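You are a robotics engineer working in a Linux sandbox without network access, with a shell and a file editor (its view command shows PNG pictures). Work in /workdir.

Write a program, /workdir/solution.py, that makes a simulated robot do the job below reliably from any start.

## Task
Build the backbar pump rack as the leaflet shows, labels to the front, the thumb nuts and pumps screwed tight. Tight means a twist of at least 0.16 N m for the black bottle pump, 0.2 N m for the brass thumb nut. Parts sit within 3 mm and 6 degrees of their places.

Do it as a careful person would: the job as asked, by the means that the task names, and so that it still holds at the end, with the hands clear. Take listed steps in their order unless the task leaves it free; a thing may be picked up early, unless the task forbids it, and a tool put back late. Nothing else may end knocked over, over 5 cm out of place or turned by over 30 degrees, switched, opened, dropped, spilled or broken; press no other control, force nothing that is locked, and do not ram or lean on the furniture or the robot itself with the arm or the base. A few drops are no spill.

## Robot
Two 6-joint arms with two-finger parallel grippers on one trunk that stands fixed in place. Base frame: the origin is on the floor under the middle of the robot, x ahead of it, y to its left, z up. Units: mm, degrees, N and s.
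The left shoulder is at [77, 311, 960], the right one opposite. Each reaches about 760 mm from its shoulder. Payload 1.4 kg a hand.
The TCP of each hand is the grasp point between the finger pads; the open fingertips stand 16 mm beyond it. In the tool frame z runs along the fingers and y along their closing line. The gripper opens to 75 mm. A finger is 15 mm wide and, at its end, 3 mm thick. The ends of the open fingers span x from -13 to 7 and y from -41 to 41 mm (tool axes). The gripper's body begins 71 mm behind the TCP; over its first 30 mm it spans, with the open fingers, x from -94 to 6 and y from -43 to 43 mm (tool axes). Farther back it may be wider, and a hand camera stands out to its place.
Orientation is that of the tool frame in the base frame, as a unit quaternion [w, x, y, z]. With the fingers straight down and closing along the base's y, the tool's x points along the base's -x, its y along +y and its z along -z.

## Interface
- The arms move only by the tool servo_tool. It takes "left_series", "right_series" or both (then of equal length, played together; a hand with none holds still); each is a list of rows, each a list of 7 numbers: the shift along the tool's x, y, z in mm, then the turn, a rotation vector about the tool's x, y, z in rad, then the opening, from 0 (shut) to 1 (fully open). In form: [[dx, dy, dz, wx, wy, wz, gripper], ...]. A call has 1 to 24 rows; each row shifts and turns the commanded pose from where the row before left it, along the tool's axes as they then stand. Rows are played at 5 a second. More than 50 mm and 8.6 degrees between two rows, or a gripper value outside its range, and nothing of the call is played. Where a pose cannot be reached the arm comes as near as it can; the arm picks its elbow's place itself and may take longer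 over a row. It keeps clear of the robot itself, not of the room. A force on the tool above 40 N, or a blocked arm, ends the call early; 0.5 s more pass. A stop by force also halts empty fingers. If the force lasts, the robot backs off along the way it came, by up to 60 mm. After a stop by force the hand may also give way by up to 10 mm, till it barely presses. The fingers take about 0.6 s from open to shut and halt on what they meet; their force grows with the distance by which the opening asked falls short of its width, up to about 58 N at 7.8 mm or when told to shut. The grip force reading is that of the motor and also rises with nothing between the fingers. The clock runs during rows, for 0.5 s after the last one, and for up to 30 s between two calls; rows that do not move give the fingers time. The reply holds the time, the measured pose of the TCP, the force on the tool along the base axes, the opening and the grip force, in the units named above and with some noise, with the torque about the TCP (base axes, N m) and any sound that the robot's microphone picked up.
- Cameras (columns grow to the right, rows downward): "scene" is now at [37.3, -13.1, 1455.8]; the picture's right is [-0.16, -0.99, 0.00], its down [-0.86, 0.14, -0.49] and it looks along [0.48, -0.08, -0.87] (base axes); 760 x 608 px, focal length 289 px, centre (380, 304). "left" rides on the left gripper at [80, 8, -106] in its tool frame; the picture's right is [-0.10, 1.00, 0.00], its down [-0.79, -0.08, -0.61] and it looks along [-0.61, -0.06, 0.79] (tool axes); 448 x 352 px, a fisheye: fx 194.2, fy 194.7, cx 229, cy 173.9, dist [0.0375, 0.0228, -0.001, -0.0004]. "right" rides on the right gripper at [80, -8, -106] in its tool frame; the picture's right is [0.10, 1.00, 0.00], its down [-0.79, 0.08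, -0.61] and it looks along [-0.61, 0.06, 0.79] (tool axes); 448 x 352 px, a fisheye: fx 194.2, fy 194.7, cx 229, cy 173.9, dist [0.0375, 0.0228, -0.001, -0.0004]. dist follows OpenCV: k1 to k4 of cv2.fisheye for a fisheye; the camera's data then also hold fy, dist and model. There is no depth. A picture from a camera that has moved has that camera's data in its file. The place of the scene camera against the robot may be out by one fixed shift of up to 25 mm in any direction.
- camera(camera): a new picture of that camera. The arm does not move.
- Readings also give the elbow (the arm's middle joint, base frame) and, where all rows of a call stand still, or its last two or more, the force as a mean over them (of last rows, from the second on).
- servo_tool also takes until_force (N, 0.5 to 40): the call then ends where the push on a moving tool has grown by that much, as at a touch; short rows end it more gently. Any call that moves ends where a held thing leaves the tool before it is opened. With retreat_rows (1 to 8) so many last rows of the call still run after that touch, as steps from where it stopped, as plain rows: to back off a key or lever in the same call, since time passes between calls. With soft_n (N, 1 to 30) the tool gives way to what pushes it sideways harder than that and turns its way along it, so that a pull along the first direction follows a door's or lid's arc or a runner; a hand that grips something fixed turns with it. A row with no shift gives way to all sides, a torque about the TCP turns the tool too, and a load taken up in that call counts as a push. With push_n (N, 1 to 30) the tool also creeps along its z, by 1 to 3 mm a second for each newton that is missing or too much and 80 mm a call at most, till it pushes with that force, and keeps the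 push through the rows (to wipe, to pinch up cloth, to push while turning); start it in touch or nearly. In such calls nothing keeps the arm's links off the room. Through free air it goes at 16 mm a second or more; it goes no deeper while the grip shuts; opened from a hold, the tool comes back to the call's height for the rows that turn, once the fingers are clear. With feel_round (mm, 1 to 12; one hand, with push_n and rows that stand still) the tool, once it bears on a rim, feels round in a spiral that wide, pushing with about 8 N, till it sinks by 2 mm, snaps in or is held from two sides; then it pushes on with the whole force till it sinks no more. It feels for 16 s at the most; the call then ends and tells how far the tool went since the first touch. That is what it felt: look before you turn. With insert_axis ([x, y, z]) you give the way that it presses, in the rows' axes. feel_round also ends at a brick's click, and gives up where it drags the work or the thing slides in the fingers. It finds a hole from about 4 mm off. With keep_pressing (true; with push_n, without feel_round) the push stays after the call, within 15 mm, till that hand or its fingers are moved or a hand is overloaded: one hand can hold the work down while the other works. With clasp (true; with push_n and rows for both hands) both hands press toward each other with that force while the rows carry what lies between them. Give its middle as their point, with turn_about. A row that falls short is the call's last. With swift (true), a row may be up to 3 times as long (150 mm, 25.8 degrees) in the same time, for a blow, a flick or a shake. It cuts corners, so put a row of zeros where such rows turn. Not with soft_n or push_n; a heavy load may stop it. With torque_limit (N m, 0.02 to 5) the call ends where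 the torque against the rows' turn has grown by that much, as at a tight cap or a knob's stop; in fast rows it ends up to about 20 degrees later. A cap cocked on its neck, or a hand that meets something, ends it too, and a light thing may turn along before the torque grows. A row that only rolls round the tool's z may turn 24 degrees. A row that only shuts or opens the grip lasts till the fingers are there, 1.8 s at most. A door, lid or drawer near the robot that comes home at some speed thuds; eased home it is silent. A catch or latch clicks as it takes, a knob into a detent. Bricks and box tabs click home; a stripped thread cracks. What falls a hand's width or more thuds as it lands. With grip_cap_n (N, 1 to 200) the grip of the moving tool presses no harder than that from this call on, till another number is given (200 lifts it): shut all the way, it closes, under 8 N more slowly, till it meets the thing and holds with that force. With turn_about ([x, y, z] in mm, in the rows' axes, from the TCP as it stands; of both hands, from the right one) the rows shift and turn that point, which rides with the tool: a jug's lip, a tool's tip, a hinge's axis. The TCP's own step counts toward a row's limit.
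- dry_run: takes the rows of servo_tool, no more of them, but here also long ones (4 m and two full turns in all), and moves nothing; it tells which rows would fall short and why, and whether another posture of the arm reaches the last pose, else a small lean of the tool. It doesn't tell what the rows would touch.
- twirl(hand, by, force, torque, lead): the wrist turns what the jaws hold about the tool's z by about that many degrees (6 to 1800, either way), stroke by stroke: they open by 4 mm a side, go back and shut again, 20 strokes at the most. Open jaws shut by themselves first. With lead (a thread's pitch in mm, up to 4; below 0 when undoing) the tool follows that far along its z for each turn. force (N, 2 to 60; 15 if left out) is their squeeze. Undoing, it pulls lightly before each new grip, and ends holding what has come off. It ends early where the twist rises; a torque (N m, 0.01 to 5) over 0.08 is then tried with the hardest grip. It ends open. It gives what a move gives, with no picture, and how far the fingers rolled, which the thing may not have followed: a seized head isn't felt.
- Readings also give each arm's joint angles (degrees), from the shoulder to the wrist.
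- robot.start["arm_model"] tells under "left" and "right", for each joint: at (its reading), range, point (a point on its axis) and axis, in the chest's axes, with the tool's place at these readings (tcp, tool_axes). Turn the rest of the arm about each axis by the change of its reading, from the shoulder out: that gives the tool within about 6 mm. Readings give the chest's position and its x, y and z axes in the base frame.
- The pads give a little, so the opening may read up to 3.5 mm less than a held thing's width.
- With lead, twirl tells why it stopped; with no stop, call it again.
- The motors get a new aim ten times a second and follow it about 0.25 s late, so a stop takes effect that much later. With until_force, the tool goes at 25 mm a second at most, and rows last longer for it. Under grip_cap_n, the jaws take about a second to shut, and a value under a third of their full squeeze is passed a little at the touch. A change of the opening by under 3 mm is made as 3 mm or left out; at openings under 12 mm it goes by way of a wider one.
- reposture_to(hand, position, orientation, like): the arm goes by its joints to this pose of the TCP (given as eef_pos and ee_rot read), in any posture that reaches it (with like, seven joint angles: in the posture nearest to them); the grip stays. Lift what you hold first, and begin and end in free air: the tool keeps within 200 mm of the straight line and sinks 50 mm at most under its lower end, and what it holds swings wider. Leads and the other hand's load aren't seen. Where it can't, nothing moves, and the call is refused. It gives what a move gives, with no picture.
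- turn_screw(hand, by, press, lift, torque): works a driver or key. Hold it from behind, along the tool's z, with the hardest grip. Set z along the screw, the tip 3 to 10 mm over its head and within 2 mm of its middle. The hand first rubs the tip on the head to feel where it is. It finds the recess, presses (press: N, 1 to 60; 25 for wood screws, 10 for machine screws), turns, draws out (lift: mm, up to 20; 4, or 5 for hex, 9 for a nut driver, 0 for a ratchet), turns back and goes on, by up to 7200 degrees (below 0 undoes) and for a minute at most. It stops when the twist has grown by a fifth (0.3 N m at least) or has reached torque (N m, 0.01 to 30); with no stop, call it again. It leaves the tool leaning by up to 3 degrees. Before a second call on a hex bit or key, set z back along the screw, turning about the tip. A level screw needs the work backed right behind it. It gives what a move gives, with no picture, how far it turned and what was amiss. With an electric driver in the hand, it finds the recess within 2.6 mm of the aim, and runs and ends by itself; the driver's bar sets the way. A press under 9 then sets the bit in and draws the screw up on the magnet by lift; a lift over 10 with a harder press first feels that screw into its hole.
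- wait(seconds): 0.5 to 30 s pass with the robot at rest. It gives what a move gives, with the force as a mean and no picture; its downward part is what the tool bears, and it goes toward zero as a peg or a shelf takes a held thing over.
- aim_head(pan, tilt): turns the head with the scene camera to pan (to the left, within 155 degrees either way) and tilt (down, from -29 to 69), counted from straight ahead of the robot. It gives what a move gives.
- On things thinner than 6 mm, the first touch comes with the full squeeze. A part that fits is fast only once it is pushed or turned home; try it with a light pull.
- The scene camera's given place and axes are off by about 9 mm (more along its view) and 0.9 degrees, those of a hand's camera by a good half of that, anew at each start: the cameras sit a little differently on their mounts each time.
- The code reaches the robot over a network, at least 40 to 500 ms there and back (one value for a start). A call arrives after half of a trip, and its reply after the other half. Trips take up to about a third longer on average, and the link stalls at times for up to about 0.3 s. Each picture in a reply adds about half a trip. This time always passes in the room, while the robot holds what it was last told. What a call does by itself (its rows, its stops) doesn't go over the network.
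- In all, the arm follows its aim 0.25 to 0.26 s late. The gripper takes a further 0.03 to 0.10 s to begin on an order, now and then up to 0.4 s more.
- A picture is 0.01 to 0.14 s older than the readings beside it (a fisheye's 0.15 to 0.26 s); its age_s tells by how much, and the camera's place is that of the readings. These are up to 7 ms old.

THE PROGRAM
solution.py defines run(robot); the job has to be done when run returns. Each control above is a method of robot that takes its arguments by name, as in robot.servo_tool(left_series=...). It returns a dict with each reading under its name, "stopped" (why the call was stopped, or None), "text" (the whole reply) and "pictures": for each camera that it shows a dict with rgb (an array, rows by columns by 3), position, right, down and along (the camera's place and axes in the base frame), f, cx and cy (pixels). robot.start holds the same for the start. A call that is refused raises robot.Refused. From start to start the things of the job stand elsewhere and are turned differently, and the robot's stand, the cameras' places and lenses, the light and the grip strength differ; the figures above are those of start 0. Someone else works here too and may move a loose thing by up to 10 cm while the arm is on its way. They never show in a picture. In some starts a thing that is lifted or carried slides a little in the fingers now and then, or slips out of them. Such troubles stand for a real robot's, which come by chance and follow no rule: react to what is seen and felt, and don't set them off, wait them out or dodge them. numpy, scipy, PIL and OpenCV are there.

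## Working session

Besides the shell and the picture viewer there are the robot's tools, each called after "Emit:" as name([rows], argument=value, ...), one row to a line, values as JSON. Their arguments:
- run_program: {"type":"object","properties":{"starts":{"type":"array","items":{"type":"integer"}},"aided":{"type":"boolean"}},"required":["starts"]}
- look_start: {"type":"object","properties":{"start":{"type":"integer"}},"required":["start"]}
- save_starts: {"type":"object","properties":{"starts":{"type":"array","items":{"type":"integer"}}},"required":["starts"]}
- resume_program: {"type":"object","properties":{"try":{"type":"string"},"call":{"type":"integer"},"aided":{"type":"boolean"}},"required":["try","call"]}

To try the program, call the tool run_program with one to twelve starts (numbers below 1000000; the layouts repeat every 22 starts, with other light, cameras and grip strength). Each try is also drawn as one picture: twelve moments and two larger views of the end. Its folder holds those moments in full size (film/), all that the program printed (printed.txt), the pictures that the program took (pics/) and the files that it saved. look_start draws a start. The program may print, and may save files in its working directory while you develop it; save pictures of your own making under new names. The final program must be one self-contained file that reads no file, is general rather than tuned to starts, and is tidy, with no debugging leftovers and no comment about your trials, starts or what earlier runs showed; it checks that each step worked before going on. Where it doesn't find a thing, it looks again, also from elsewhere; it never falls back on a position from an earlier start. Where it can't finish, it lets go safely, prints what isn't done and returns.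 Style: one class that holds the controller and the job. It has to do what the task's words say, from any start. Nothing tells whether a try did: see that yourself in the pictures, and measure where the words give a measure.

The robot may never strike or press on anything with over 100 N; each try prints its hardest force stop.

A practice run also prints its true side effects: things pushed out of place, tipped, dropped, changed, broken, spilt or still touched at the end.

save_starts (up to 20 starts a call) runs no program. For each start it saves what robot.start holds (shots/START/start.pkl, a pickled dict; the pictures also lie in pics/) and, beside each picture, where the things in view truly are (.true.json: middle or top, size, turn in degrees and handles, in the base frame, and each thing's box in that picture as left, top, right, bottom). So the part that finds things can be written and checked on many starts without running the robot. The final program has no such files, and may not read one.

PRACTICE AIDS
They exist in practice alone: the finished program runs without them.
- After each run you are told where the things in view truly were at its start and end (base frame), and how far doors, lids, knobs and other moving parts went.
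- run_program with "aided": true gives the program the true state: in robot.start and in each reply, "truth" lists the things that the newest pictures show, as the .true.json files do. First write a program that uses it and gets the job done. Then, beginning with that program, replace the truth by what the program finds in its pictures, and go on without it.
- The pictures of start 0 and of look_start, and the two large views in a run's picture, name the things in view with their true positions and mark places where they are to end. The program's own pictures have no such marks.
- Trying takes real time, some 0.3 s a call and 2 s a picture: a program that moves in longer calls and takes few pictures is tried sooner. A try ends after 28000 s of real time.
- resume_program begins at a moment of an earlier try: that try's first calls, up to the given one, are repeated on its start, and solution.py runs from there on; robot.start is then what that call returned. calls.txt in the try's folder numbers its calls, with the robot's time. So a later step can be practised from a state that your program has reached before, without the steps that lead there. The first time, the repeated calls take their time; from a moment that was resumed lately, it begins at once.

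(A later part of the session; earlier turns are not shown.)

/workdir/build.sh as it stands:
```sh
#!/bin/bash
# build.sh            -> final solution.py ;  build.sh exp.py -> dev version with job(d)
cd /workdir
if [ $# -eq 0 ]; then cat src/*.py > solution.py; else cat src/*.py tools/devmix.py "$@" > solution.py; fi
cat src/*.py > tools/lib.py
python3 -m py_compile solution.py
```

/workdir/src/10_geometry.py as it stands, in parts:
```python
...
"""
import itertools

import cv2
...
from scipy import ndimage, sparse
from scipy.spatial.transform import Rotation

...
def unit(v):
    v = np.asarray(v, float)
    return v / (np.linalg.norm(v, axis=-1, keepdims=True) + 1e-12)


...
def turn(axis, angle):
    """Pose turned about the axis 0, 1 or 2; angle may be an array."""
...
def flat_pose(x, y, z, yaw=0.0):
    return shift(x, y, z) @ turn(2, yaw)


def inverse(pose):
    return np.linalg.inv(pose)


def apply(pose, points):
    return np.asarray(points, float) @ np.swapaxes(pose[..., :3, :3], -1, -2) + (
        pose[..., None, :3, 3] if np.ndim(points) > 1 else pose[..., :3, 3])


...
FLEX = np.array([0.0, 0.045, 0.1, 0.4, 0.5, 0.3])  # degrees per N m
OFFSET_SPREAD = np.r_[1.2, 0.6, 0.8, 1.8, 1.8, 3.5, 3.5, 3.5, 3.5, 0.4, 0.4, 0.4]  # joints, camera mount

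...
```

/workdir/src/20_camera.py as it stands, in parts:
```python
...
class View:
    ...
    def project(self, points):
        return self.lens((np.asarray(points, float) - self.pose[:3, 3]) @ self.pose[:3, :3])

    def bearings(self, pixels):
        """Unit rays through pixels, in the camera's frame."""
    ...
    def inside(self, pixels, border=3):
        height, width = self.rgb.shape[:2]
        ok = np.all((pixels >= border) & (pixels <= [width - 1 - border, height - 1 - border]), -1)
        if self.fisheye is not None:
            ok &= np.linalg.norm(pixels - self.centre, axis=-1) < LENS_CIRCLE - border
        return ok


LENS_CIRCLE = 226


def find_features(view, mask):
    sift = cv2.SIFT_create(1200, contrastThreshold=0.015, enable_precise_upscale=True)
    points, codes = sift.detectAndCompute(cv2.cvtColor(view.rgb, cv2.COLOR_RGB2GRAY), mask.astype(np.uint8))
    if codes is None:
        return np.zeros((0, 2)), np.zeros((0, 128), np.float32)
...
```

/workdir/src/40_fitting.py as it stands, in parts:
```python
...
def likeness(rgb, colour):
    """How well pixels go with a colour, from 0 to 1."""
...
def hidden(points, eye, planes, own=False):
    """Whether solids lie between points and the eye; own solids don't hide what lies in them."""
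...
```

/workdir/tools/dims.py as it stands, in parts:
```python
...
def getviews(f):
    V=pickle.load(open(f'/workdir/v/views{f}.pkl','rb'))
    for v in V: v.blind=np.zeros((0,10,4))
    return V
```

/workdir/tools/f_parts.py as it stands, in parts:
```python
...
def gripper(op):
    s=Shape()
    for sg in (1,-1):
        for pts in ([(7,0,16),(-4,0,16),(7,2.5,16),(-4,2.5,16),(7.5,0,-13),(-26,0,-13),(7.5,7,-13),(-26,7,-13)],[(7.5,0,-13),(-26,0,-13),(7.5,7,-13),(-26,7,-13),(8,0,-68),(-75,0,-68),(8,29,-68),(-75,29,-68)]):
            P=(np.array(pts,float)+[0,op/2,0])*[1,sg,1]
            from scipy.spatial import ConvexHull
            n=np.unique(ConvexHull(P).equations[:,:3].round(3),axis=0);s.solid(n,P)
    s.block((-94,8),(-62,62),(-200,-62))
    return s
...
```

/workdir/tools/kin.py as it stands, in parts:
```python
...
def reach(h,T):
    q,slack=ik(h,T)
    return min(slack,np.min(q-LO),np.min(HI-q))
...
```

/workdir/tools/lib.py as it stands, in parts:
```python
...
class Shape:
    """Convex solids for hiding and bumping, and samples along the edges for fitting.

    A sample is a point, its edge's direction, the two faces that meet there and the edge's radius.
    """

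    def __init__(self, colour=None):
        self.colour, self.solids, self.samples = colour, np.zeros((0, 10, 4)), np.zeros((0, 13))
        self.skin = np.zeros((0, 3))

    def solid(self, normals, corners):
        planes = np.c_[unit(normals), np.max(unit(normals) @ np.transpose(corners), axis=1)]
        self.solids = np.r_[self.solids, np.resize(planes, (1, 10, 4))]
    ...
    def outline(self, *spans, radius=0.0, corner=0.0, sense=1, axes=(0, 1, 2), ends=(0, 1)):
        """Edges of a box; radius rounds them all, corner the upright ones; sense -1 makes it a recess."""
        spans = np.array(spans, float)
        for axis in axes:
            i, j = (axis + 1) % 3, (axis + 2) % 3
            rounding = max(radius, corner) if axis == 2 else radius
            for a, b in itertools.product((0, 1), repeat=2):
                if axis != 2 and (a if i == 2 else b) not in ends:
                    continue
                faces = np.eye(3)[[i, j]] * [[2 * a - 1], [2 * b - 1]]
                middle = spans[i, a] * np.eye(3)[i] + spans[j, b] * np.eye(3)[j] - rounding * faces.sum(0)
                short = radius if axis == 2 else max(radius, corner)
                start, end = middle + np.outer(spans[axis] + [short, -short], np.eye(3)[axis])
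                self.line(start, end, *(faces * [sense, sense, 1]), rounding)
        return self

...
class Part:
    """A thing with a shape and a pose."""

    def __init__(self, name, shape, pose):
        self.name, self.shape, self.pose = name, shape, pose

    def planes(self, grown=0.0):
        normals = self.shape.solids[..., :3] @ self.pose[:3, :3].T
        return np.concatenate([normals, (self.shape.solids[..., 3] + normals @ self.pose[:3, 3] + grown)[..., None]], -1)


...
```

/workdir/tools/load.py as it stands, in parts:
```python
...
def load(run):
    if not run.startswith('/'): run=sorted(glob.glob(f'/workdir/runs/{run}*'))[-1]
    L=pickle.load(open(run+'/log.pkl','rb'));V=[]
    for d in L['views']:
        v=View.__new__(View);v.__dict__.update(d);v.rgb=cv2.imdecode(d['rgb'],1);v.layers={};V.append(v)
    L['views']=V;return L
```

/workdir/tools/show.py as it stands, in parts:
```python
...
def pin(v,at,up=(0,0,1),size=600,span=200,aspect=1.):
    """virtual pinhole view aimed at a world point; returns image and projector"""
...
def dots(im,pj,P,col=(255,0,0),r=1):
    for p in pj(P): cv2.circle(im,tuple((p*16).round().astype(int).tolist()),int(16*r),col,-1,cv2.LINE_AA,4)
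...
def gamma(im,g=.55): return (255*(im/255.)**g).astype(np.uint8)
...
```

```bash
cd /workdir
cp src/30_shapes.py tools/old_shapes.py
cat > src/30_shapes.py <<'E'
# ------------------------------------------------------------------ shapes

class Shape:
    """Convex solids for hiding and bumping, and samples along the edges for fitting.

    A sample is a point, its edge's direction, the two faces that meet there and the edge's radius.
    """

    def __init__(self, colour=None):
        self.colour, self.samples = colour, np.zeros((0, 13))
        self.solids, self.bounds, self.skin = np.zeros((0, 10, 4)), np.zeros((0, 2, 3)), np.zeros((0, 3))

    @staticmethod
    def count(length):
        return int(np.ceil(1.3 * np.sqrt(length)))

    def solid(self, corners):
        corners = np.array(corners, float)
        planes = np.unique(ConvexHull(corners).equations.round(4) * [1, 1, 1, -1] + 0.0, axis=0)
        self.solids = np.r_[self.solids, np.resize(planes, (1, 10, 4))]
        self.bounds = np.r_[self.bounds, [[corners.min(0), corners.max(0)]]]
        touches = np.abs(corners @ planes[:, :3].T - planes[:, 3]) < 0.1
        lines = [np.linspace(corners[a], corners[b], 2 + int(np.linalg.norm(corners[a] - corners[b]) / 8))[1:-1]
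                 for a, b in np.argwhere(np.triu(touches.astype(int) @ touches.T, 1) >= 2)]
        self.skin = np.concatenate([self.skin, corners] + lines)
        return self

    def block(self, *spans):
        return self.solid(list(itertools.product(*spans)))

    def prism(self, x, y, zs, radius):
        ring = apply(turn(2, np.arange(8) * 45.0 + 22.5), 1.04 * radius * X)
        return self.solid(np.r_[ring + [x, y, zs[0]], ring + [x, y, zs[1]]])

    def edge(self, points, direction, face, other, radius=0.0):
        columns = np.broadcast_arrays(points, direction, face, other)
        self.samples = np.r_[self.samples, np.c_[np.hstack(columns), np.full(len(points), radius)]]
        return self

    def line(self, start, end, face, other, radius=0.0):
        start, end = np.asarray(start, float), np.asarray(end, float)
        count = self.count(np.linalg.norm(end - start))
        points = start + (np.arange(count)[:, None] + 0.5) / count * (end - start)
        return self.edge(points, unit(end - start), face, other, radius)

    def outline(self, *spans, radius=0.0, corner=0.0, sense=1, axes=(0, 1, 2), ends=(0, 1)):
        """Edges of a box; radius rounds them all, corner the upright ones; sense -1 makes it a recess."""
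        spans = np.array(spans, float)
        for axis in axes:
            i, j = (axis + 1) % 3, (axis + 2) % 3
            rounding, short = (max(radius, corner), radius) if axis == 2 else (radius, max(radius, corner))
            for a, b in itertools.product((0, 1), repeat=2):
                if axis == 2 or (a if i == 2 else b) in ends:
                    faces = np.eye(3)[[i, j]] * [[2 * a - 1], [2 * b - 1]]
                    middle = spans[[i, j], [a, b]] @ np.abs(faces) - rounding * faces.sum(0)
                    start, end = middle + np.outer(spans[axis] + [short, -short], np.eye(3)[axis])
                    self.line(start, end, *(faces * [sense, sense, 1]), rounding)
        return self

    def box(self, *spans, **rounding):
        return self.block(*spans).outline(*spans, **rounding)

    def recess(self, xs, ys, top):
        return self.outline(xs, ys, (top, top), sense=-1, axes=(0, 1), ends=(1,))

    def rim(self, x, y, z, radius, face=1, sense=1):
        out = apply(turn(2, np.linspace(0, 360, 2 * self.count(6 * radius), endpoint=False)), X)
        return self.edge([x, y, z] + radius * out, np.cross(Z, out), face * Z, sense * out)

    def rod(self, x, y, zs, radius, rims=(0, 1)):
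        for way in (1, -1):
            self.line(*[[x, y, z] for z in zs[::way]], 0 * Z, 0 * Z, radius)
        for end in rims:
            self.rim(x, y, zs[end], radius, 2 * end - 1)
        return self.prism(x, y, zs, radius)


class Part:
    """A thing with a shape and a pose."""

    def __init__(self, name, shape, pose):
        self.name, self.shape, self.pose = name, shape, pose

    def planes(self, grown=0.0):
        planes = self.shape.solids.copy()
        planes[..., :3] = planes[..., :3] @ self.pose[:3, :3].T
        planes[..., 3] += planes[..., :3] @ self.pose[:3, 3] + grown
        return planes


def about(middle, size):
    return middle - size / 2, middle + size / 2


# The parts' frames lie under their middles, with the axes of the rack when they are in place:
# x to the back, y to the left, z up.
COLOURS = ("purple", "orange", "green")
PITCH, POST_Y = 72.0, 123.0
POCKET_X, PAN_X, SLOT_X = 42.0, -23.0, -66.3
BASE_TOP, BLOCK_TOP, RAIL_TOP, POST_TOP, STUD_TOP = 6.2, 27.5, 18.1, 107.4, 121.3
NECK_TOP, PLATE, TUBE = 123.3, 4.6, 96.0
STAND_TOP, STAND_PITCH, REST_TOP, HOLDER_FLOOR = 103.0, 75.0, 14.7, 4.6


def rack_shape():
    shape = Shape("grey").box((-75, 75), (-135, 135), (0, BASE_TOP))
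    shape.box(about(POCKET_X, 60.4), about(0, 208.2), (BASE_TOP, BLOCK_TOP))
    shape.box(about(SLOT_X + 0.2, 16.2), about(0, 207.8), (BASE_TOP, RAIL_TOP))
    for y in (-PITCH, 0, PITCH):
        shape.recess(about(POCKET_X, 49.5), about(y, 49.5), BLOCK_TOP)
        shape.recess(about(SLOT_X, 6.4), about(y, 51.3), RAIL_TOP)
    for side in (-1, 1):
        shape.rod(POCKET_X, side * POST_Y, (BASE_TOP, POST_TOP), 7, rims=(1,))
        shape.rod(POCKET_X, side * POST_Y, (POST_TOP, STUD_TOP), 2.3, rims=(1,))
        for x, y in ((28.6, 85), (-28.6, 85), (0, 104.1)):
            shape.prism(PAN_X + x, side * y, (BASE_TOP, 15), 2.5)
    return shape


def bottle_shape(colour):
    shape = Shape(colour).box(about(0, 46.4), about(0, 46.4), (0, 97.6), radius=3.5)
    return shape.rod(0, 0, (100, NECK_TOP), 11.3, rims=(1,)).rim(0, 0, NECK_TOP, 9.6, sense=-1)


def keeper_shape():
    shape = Shape("grey").box(about(0, 40), about(0, 270), (0, PLATE))
    for y, radius in ((-POST_Y, 3.4), (-PITCH, 13.2), (0, 13.2), (PITCH, 13.2), (POST_Y, 3.4)):
        shape.rim(0, y, PLATE, radius, sense=-1)
    return shape


def pump_shape():
    shape = Shape("black").rod(0, 0, (0, 17.8), 16).rod(0, 0, (19.5, 24.2), 9, rims=(1,))
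    shape.rod(0, 0, (24.2, 33.4), 4.5, rims=()).rod(0, 0, (33.4, 42), 11.3)
    return shape.box((-27.7, -11), about(0, 7.6), (35.3, 41.6), radius=1).prism(0, 0, (-TUBE, 0), 2)


def pan_shape():
    shape = Shape("black").outline(about(0, 48.6), about(0, 199), (0, 16.6), radius=1, corner=3)
    for side in (-1, 1):
        shape.block(about(side * 23, 2.6), about(0, 199), (0, 16.6))
        shape.block(about(0, 48.6), about(side * 98.2, 2.6), (0, 16.6))
    return shape.block(about(0, 46), about(0, 196), (0, 2))


def grate_shape():
    shape = Shape("grey").outline(about(0, 39.8), about(0, 187.6), (11, 11), axes=(0, 1), ends=(1,))
    return shape.block(about(0, 39.8), about(0, 187.6), (0, 11)).rod(0, 0, (11, 25.6), 6.2)


def stand_shape():
    shape = Shape("wood").box(about(0, 226), about(0, 46), (STAND_TOP - 5, STAND_TOP))
    for side in (-1, 1):
        shape.block(about(side * 110, 6), about(0, 46), (0, STAND_TOP - 5))
    return shape


def leaflet_shape():
    sheet = Shape("grey").box((0, 2), about(0, 420), (0, 297))
    tip = turn(1, 28)
    sheet.samples[:, :12] = (sheet.samples[:, :12].reshape(-1, 3) @ tip[:3, :3].T).reshape(-1, 12)
    shape = Shape("grey").solid([(x, y, z) for x, z in ((0, 0), (140, 262), (190, 0)) for y in (-210, 210)])
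    shape.samples = sheet.samples
    return shape


SHAPES = {"rack": rack_shape(), "keeper": keeper_shape(), "pump": pump_shape(), "pan": pan_shape(),
          "grate": grate_shape(), "stand": stand_shape(), "leaflet": leaflet_shape(),
          "nut": Shape("brass").rod(0, 0, (0, 13.3), 12.9).rim(0, 0, 13.3, 3.05, sense=-1),
          "holder": Shape("wood").box(about(0, 32), about(0, 224), (0, 16)),
          "rest": Shape("wood").block(about(0, 44), about(0, 212), (0, REST_TOP - 0.5)),
          "table": Shape().block((-260, 380), about(0, 900), (-40, 0)),
          **{f"{colour} bottle": bottle_shape(colour) for colour in COLOURS},
          **{f"{colour} tag": Shape(colour).box(about(0, 4.6), about(0, 49.6), (0, 36)) for colour in COLOURS}}


@functools.lru_cache(maxsize=200)
def gripper_shape(opening, margin=0.0):
    """Fingers, body, wrist and camera in the tool's frame; all but the fingers are grown by margin."""
    shape = Shape("black")
    sections = ((16, -4, 7, 2.5), (-12, -26, 7.5, 7), (-68, -78, 8, 29))  # z, least and most x, thickness
    for side in (-1, 1):
        for pair in (sections[:2], sections[1:]):
            shape.solid([(x, side * (opening / 2 + y), z) for z, *xs, thick in pair for x in xs for y in (0, thick)])
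    grown = np.array([-margin, margin])
    for spans in (((-94, 6), (-45, 45), (-100, -64)), ((-75, -13), (-31, 31), (-200, -100)),
                  ((-140, -75), (-35, 35), (-205, -130)), ((-13, 70), (-14, 14), (-132, -114)),
                  ((72, 106), (-22, 22), (-138, -102)))[:5 if margin else 2]:
        shape.block(*(np.array(spans) + grown))
    return shape


def finger_outline():
    """The silhouette of the open fingers and the wrist, as the hand's own camera sees it."""
    shape = Shape("black")
    outer = np.array([(7.15, 39.6, 14), (7.35, 44.2, -12.75), (8, 58.8, -49.7)])
    inner = np.array([(-4.85, 37.1, 13), (-16.5, 37.3, 0.95), (-51.6, 39.35, -40)])
    for side in (-1, 1):
        for corners, facing in ((outer, side), (inner, -side)):
            for start, end in zip(corners, corners[1:]):
                shape.line(start * [1, side, 1], end * [1, side, 1], X, facing * Y)
        shape.line((7.15, side * 37.5, 13.8), (7.15, side * 38.5, 13.8), X, Z)
        shape.line(*[(-43.1, 0, z) for z in (-95, -125)[::side]], 0 * Z, 0 * Z, 28.2)
    return shape


def depth_in(points, planes):
    """The least distance of points from solids; it is negative inside one."""
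    if not len(points) or not len(planes):
        return np.inf
    flat = planes.transpose(1, 0, 2).reshape(-1, 4).astype(np.float32)
    return float((flat[:, :3] @ points.T.astype(np.float32) - flat[:, 3:]).reshape(10, -1).max(0).min())


def clearance(moving, poses, obstacles, enough=25.0):
    """For each pose of the tool, the gap between parts that ride with it and the table or the obstacles."""
    skin = np.concatenate([apply(p.pose, p.shape.skin) for p in moving])
    planes = np.concatenate([p.planes() for p in moving])
    others = np.concatenate([apply(p.pose, p.shape.skin) for p in obstacles])
    solids = np.concatenate([p.planes() for p in obstacles])
    middle = np.concatenate([apply(p.pose, p.shape.bounds.mean(1)) for p in obstacles])
    half = np.concatenate([np.ptp(p.shape.bounds, axis=1) / 2 @ np.abs(p.pose[:3, :3]).T for p in obstacles]) + enough
    low, high, gaps = skin.min(0) - enough, skin.max(0) + enough, []
    for pose in poses:
        points, local = apply(pose, skin), apply(inverse(pose), others)
        near = np.all((middle + half > points.min(0)) & (middle - half < points.max(0)), 1)
        top = (middle + half)[near, 2].max(initial=0)
        gaps.append(min(enough, points[:, 2].min(), depth_in(points[points[:, 2] < top], solids[near]),
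                        depth_in(local[np.all((local > low) & (local < high), 1)], planes)))
    return np.array(gaps)


E
cat >> src/40_fitting.py <<'E'
def template(shape):
    """Points within a shape, and points in a band round it, by which to know it from above."""
    random = np.random.default_rng(0)
    bounds = shape.bounds[shape.bounds[:, 1, 2] > 1]
    low, high = bounds[:, 0].min(0), bounds[:, 1].max(0)
    if high[2] < 30:
        low[2] = high[2] = min(high[2], 12) - 1
    points = random.uniform(low - [10, 10, 0], high + [10, 10, 0], (6000, 3))
    if high[2] > 30:
        points[:, 2] = np.maximum(np.round(points[:, 2] / 20) * 20, 5)
    outside = (points @ shape.solids[..., :3].transpose(0, 2, 1) - shape.solids[:, None, :, 3]).max(2).min(0)
    within = np.all((points[:, :2] > low[:2]) & (points[:, :2] < high[:2]), 1)
    return points[within if high[2] < 30 else outside < 0][:80], points[~within & (outside > 3)][:80]


def guesses(views, colour, inner, outer, middle, reach, yaws, count=4, cell=4):
    """The likeliest poses on the table of a template whose inner points have the colour and outer ones don't."""
    margin = int(np.abs(np.r_[inner, outer][:, :2]).sum(1).max() / cell) + 1
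    size = (2 * np.asarray(reach) / cell).astype(int) + 1
    xs, ys = (middle[i] - reach[i] + cell * np.arange(-margin, size[i] + margin) for i in (0, 1))
    masks = [(likeness(v.rgb, colour), v.open_sight()) for v in views]

    @functools.cache
    def level(height):
        grid = np.stack(np.broadcast_arrays(xs[:, None], ys, height), -1).astype(np.float32)
        total, weights = 0.003, 0.01
        for view, (like, clear) in zip(views, masks):
            pixels = view.project(grid).astype(np.float32)
            weight = cv2.remap(clear, pixels, None, cv2.INTER_NEAREST) * 1e5 / np.sum((grid - view.pose[:3, 3]) ** 2, -1)
            total, weights = total + weight * cv2.remap(like, pixels, None, cv2.INTER_LINEAR), weights + weight
        return (total / weights).astype(np.float32)

    def mean_at(points):
        cells = np.rint(points[:, :2] / cell).astype(int) + margin
        return sum(level(round(z))[i:i + size[0], j:j + size[1]] for (i, j), z in zip(cells, points[:, 2])) / len(points)

    score = np.array([mean_at(apply(turn(2, yaw), inner)) - mean_at(apply(turn(2, yaw), outer)) for yaw in yaws])
    found = []
    for _ in range(count):
        k, i, j = np.unravel_index(score.argmax(), score.shape)
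        found.append((score[k, i, j], flat_pose(xs[i + margin], ys[j + margin], 0, yaws[k])))
        score[:, max(i - 6, 0):i + 7, max(j - 6, 0):j + 7] = -1
    return found


E
python3 - <<'E'
s=open('/workdir/src/10_geometry.py').read()
s=s.replace("import itertools\n","import functools\nimport itertools\n").replace("from scipy.spatial.transform","from scipy.spatial import ConvexHull\nfrom scipy.spatial.transform")
s=s.replace("OFFSET_SPREAD = np.r_[1.2, 0.6, 0.8, 1.8, 1.8, 3.5, 3.5, 3.5, 3.5, 0.4, 0.4, 0.4]  # joints, camera mount","ERROR_SPREAD = np.r_[0.8, 0.4, 0.5, 2, 2, 3.5,  # the joints' zeros\n                     0.6, 0.6, 0.6, 0.35, 0.35, 0.35,  # the camera's seat\n                     7, 4, 4, 0.3, 0.6, 0.1]  # the shoulder's seat")
open('/workdir/src/10_geometry.py','w').write(s)
s=open('/workdir/src/20_camera.py').read()
s=s.replace('''        return ok

''','''        return ok

    def open_sight(self):
        """1 where the picture shows the room, 0 where it shows the camera's own gripper or nothing."""
        height, width = self.rgb.shape[:2]
        pixels = np.stack(np.meshgrid(np.arange(2, width, 4), np.arange(2, height, 4)), -1).reshape(-1, 2)
        clear = self.inside(pixels) & ~hidden(apply(self.pose, 500 * self.bearings(pixels)), self.pose[:3, 3], self.blind)
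        return cv2.resize(clear.reshape(height // 4, -1).astype(np.float32), (width, height), interpolation=cv2.INTER_NEAREST)

''')
open('/workdir/src/20_camera.py','w').write(s)
E
cat > tools/t.py <<'E'
from dims import *
import time
V=getviews('13')
for v in V: v.blind=Part('g',gripper_shape(75),v.tool).planes(1.5)
ims=[]
for v in (V[0],V[40]):
    im=gamma(v.rgb);im[v.open_sight()<.5,0]=200;ims.append(cv2.resize(im,None,fx=2,fy=2))
L=load('009');V=L['views']
for i in (18,20,24,26):
    v=V[i];o=v.other;o=o if isinstance(o,np.ndarray) else o[0]
    im,pj=pin(v,apply(o,[0,0,-80]),size=700,span=380,aspect=1.28);im=gamma(im)
    dots(im,pj,apply(o,gripper_shape([75,0,30,30][(18,20,24,26).index(i)],.01).skin));ims.append(im)
sheet(ims,2)
print({k:(len(s.skin),len(s.solids),len(s.samples)) for k,s in SHAPES.items()},len(gripper_shape(75,5).skin))
E
./build.sh; rm -f v/a.png; python3 tools/t.py
```

```text
{'rack': (896, 13, 768), 'keeper': (160, 1, 232), 'pump': (256, 6, 198), 'pan': (428, 5, 132), 'grate': (144, 2, 96), 'stand': (292, 3, 128), 'leaflet': (348, 1, 208), 'nut': (40, 1, 70), 'holder': (144, 1, 136), 'rest': (136, 1, 0), 'table': (796, 1, 0), 'purple bottle': (144, 2, 180), 'orange bottle': (144, 2, 180), 'green bottle': (144, 2, 180), 'purple tag': (48, 1, 84), 'orange tag': (48, 1, 84), 'green tag': (48, 1, 84)} 748
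```

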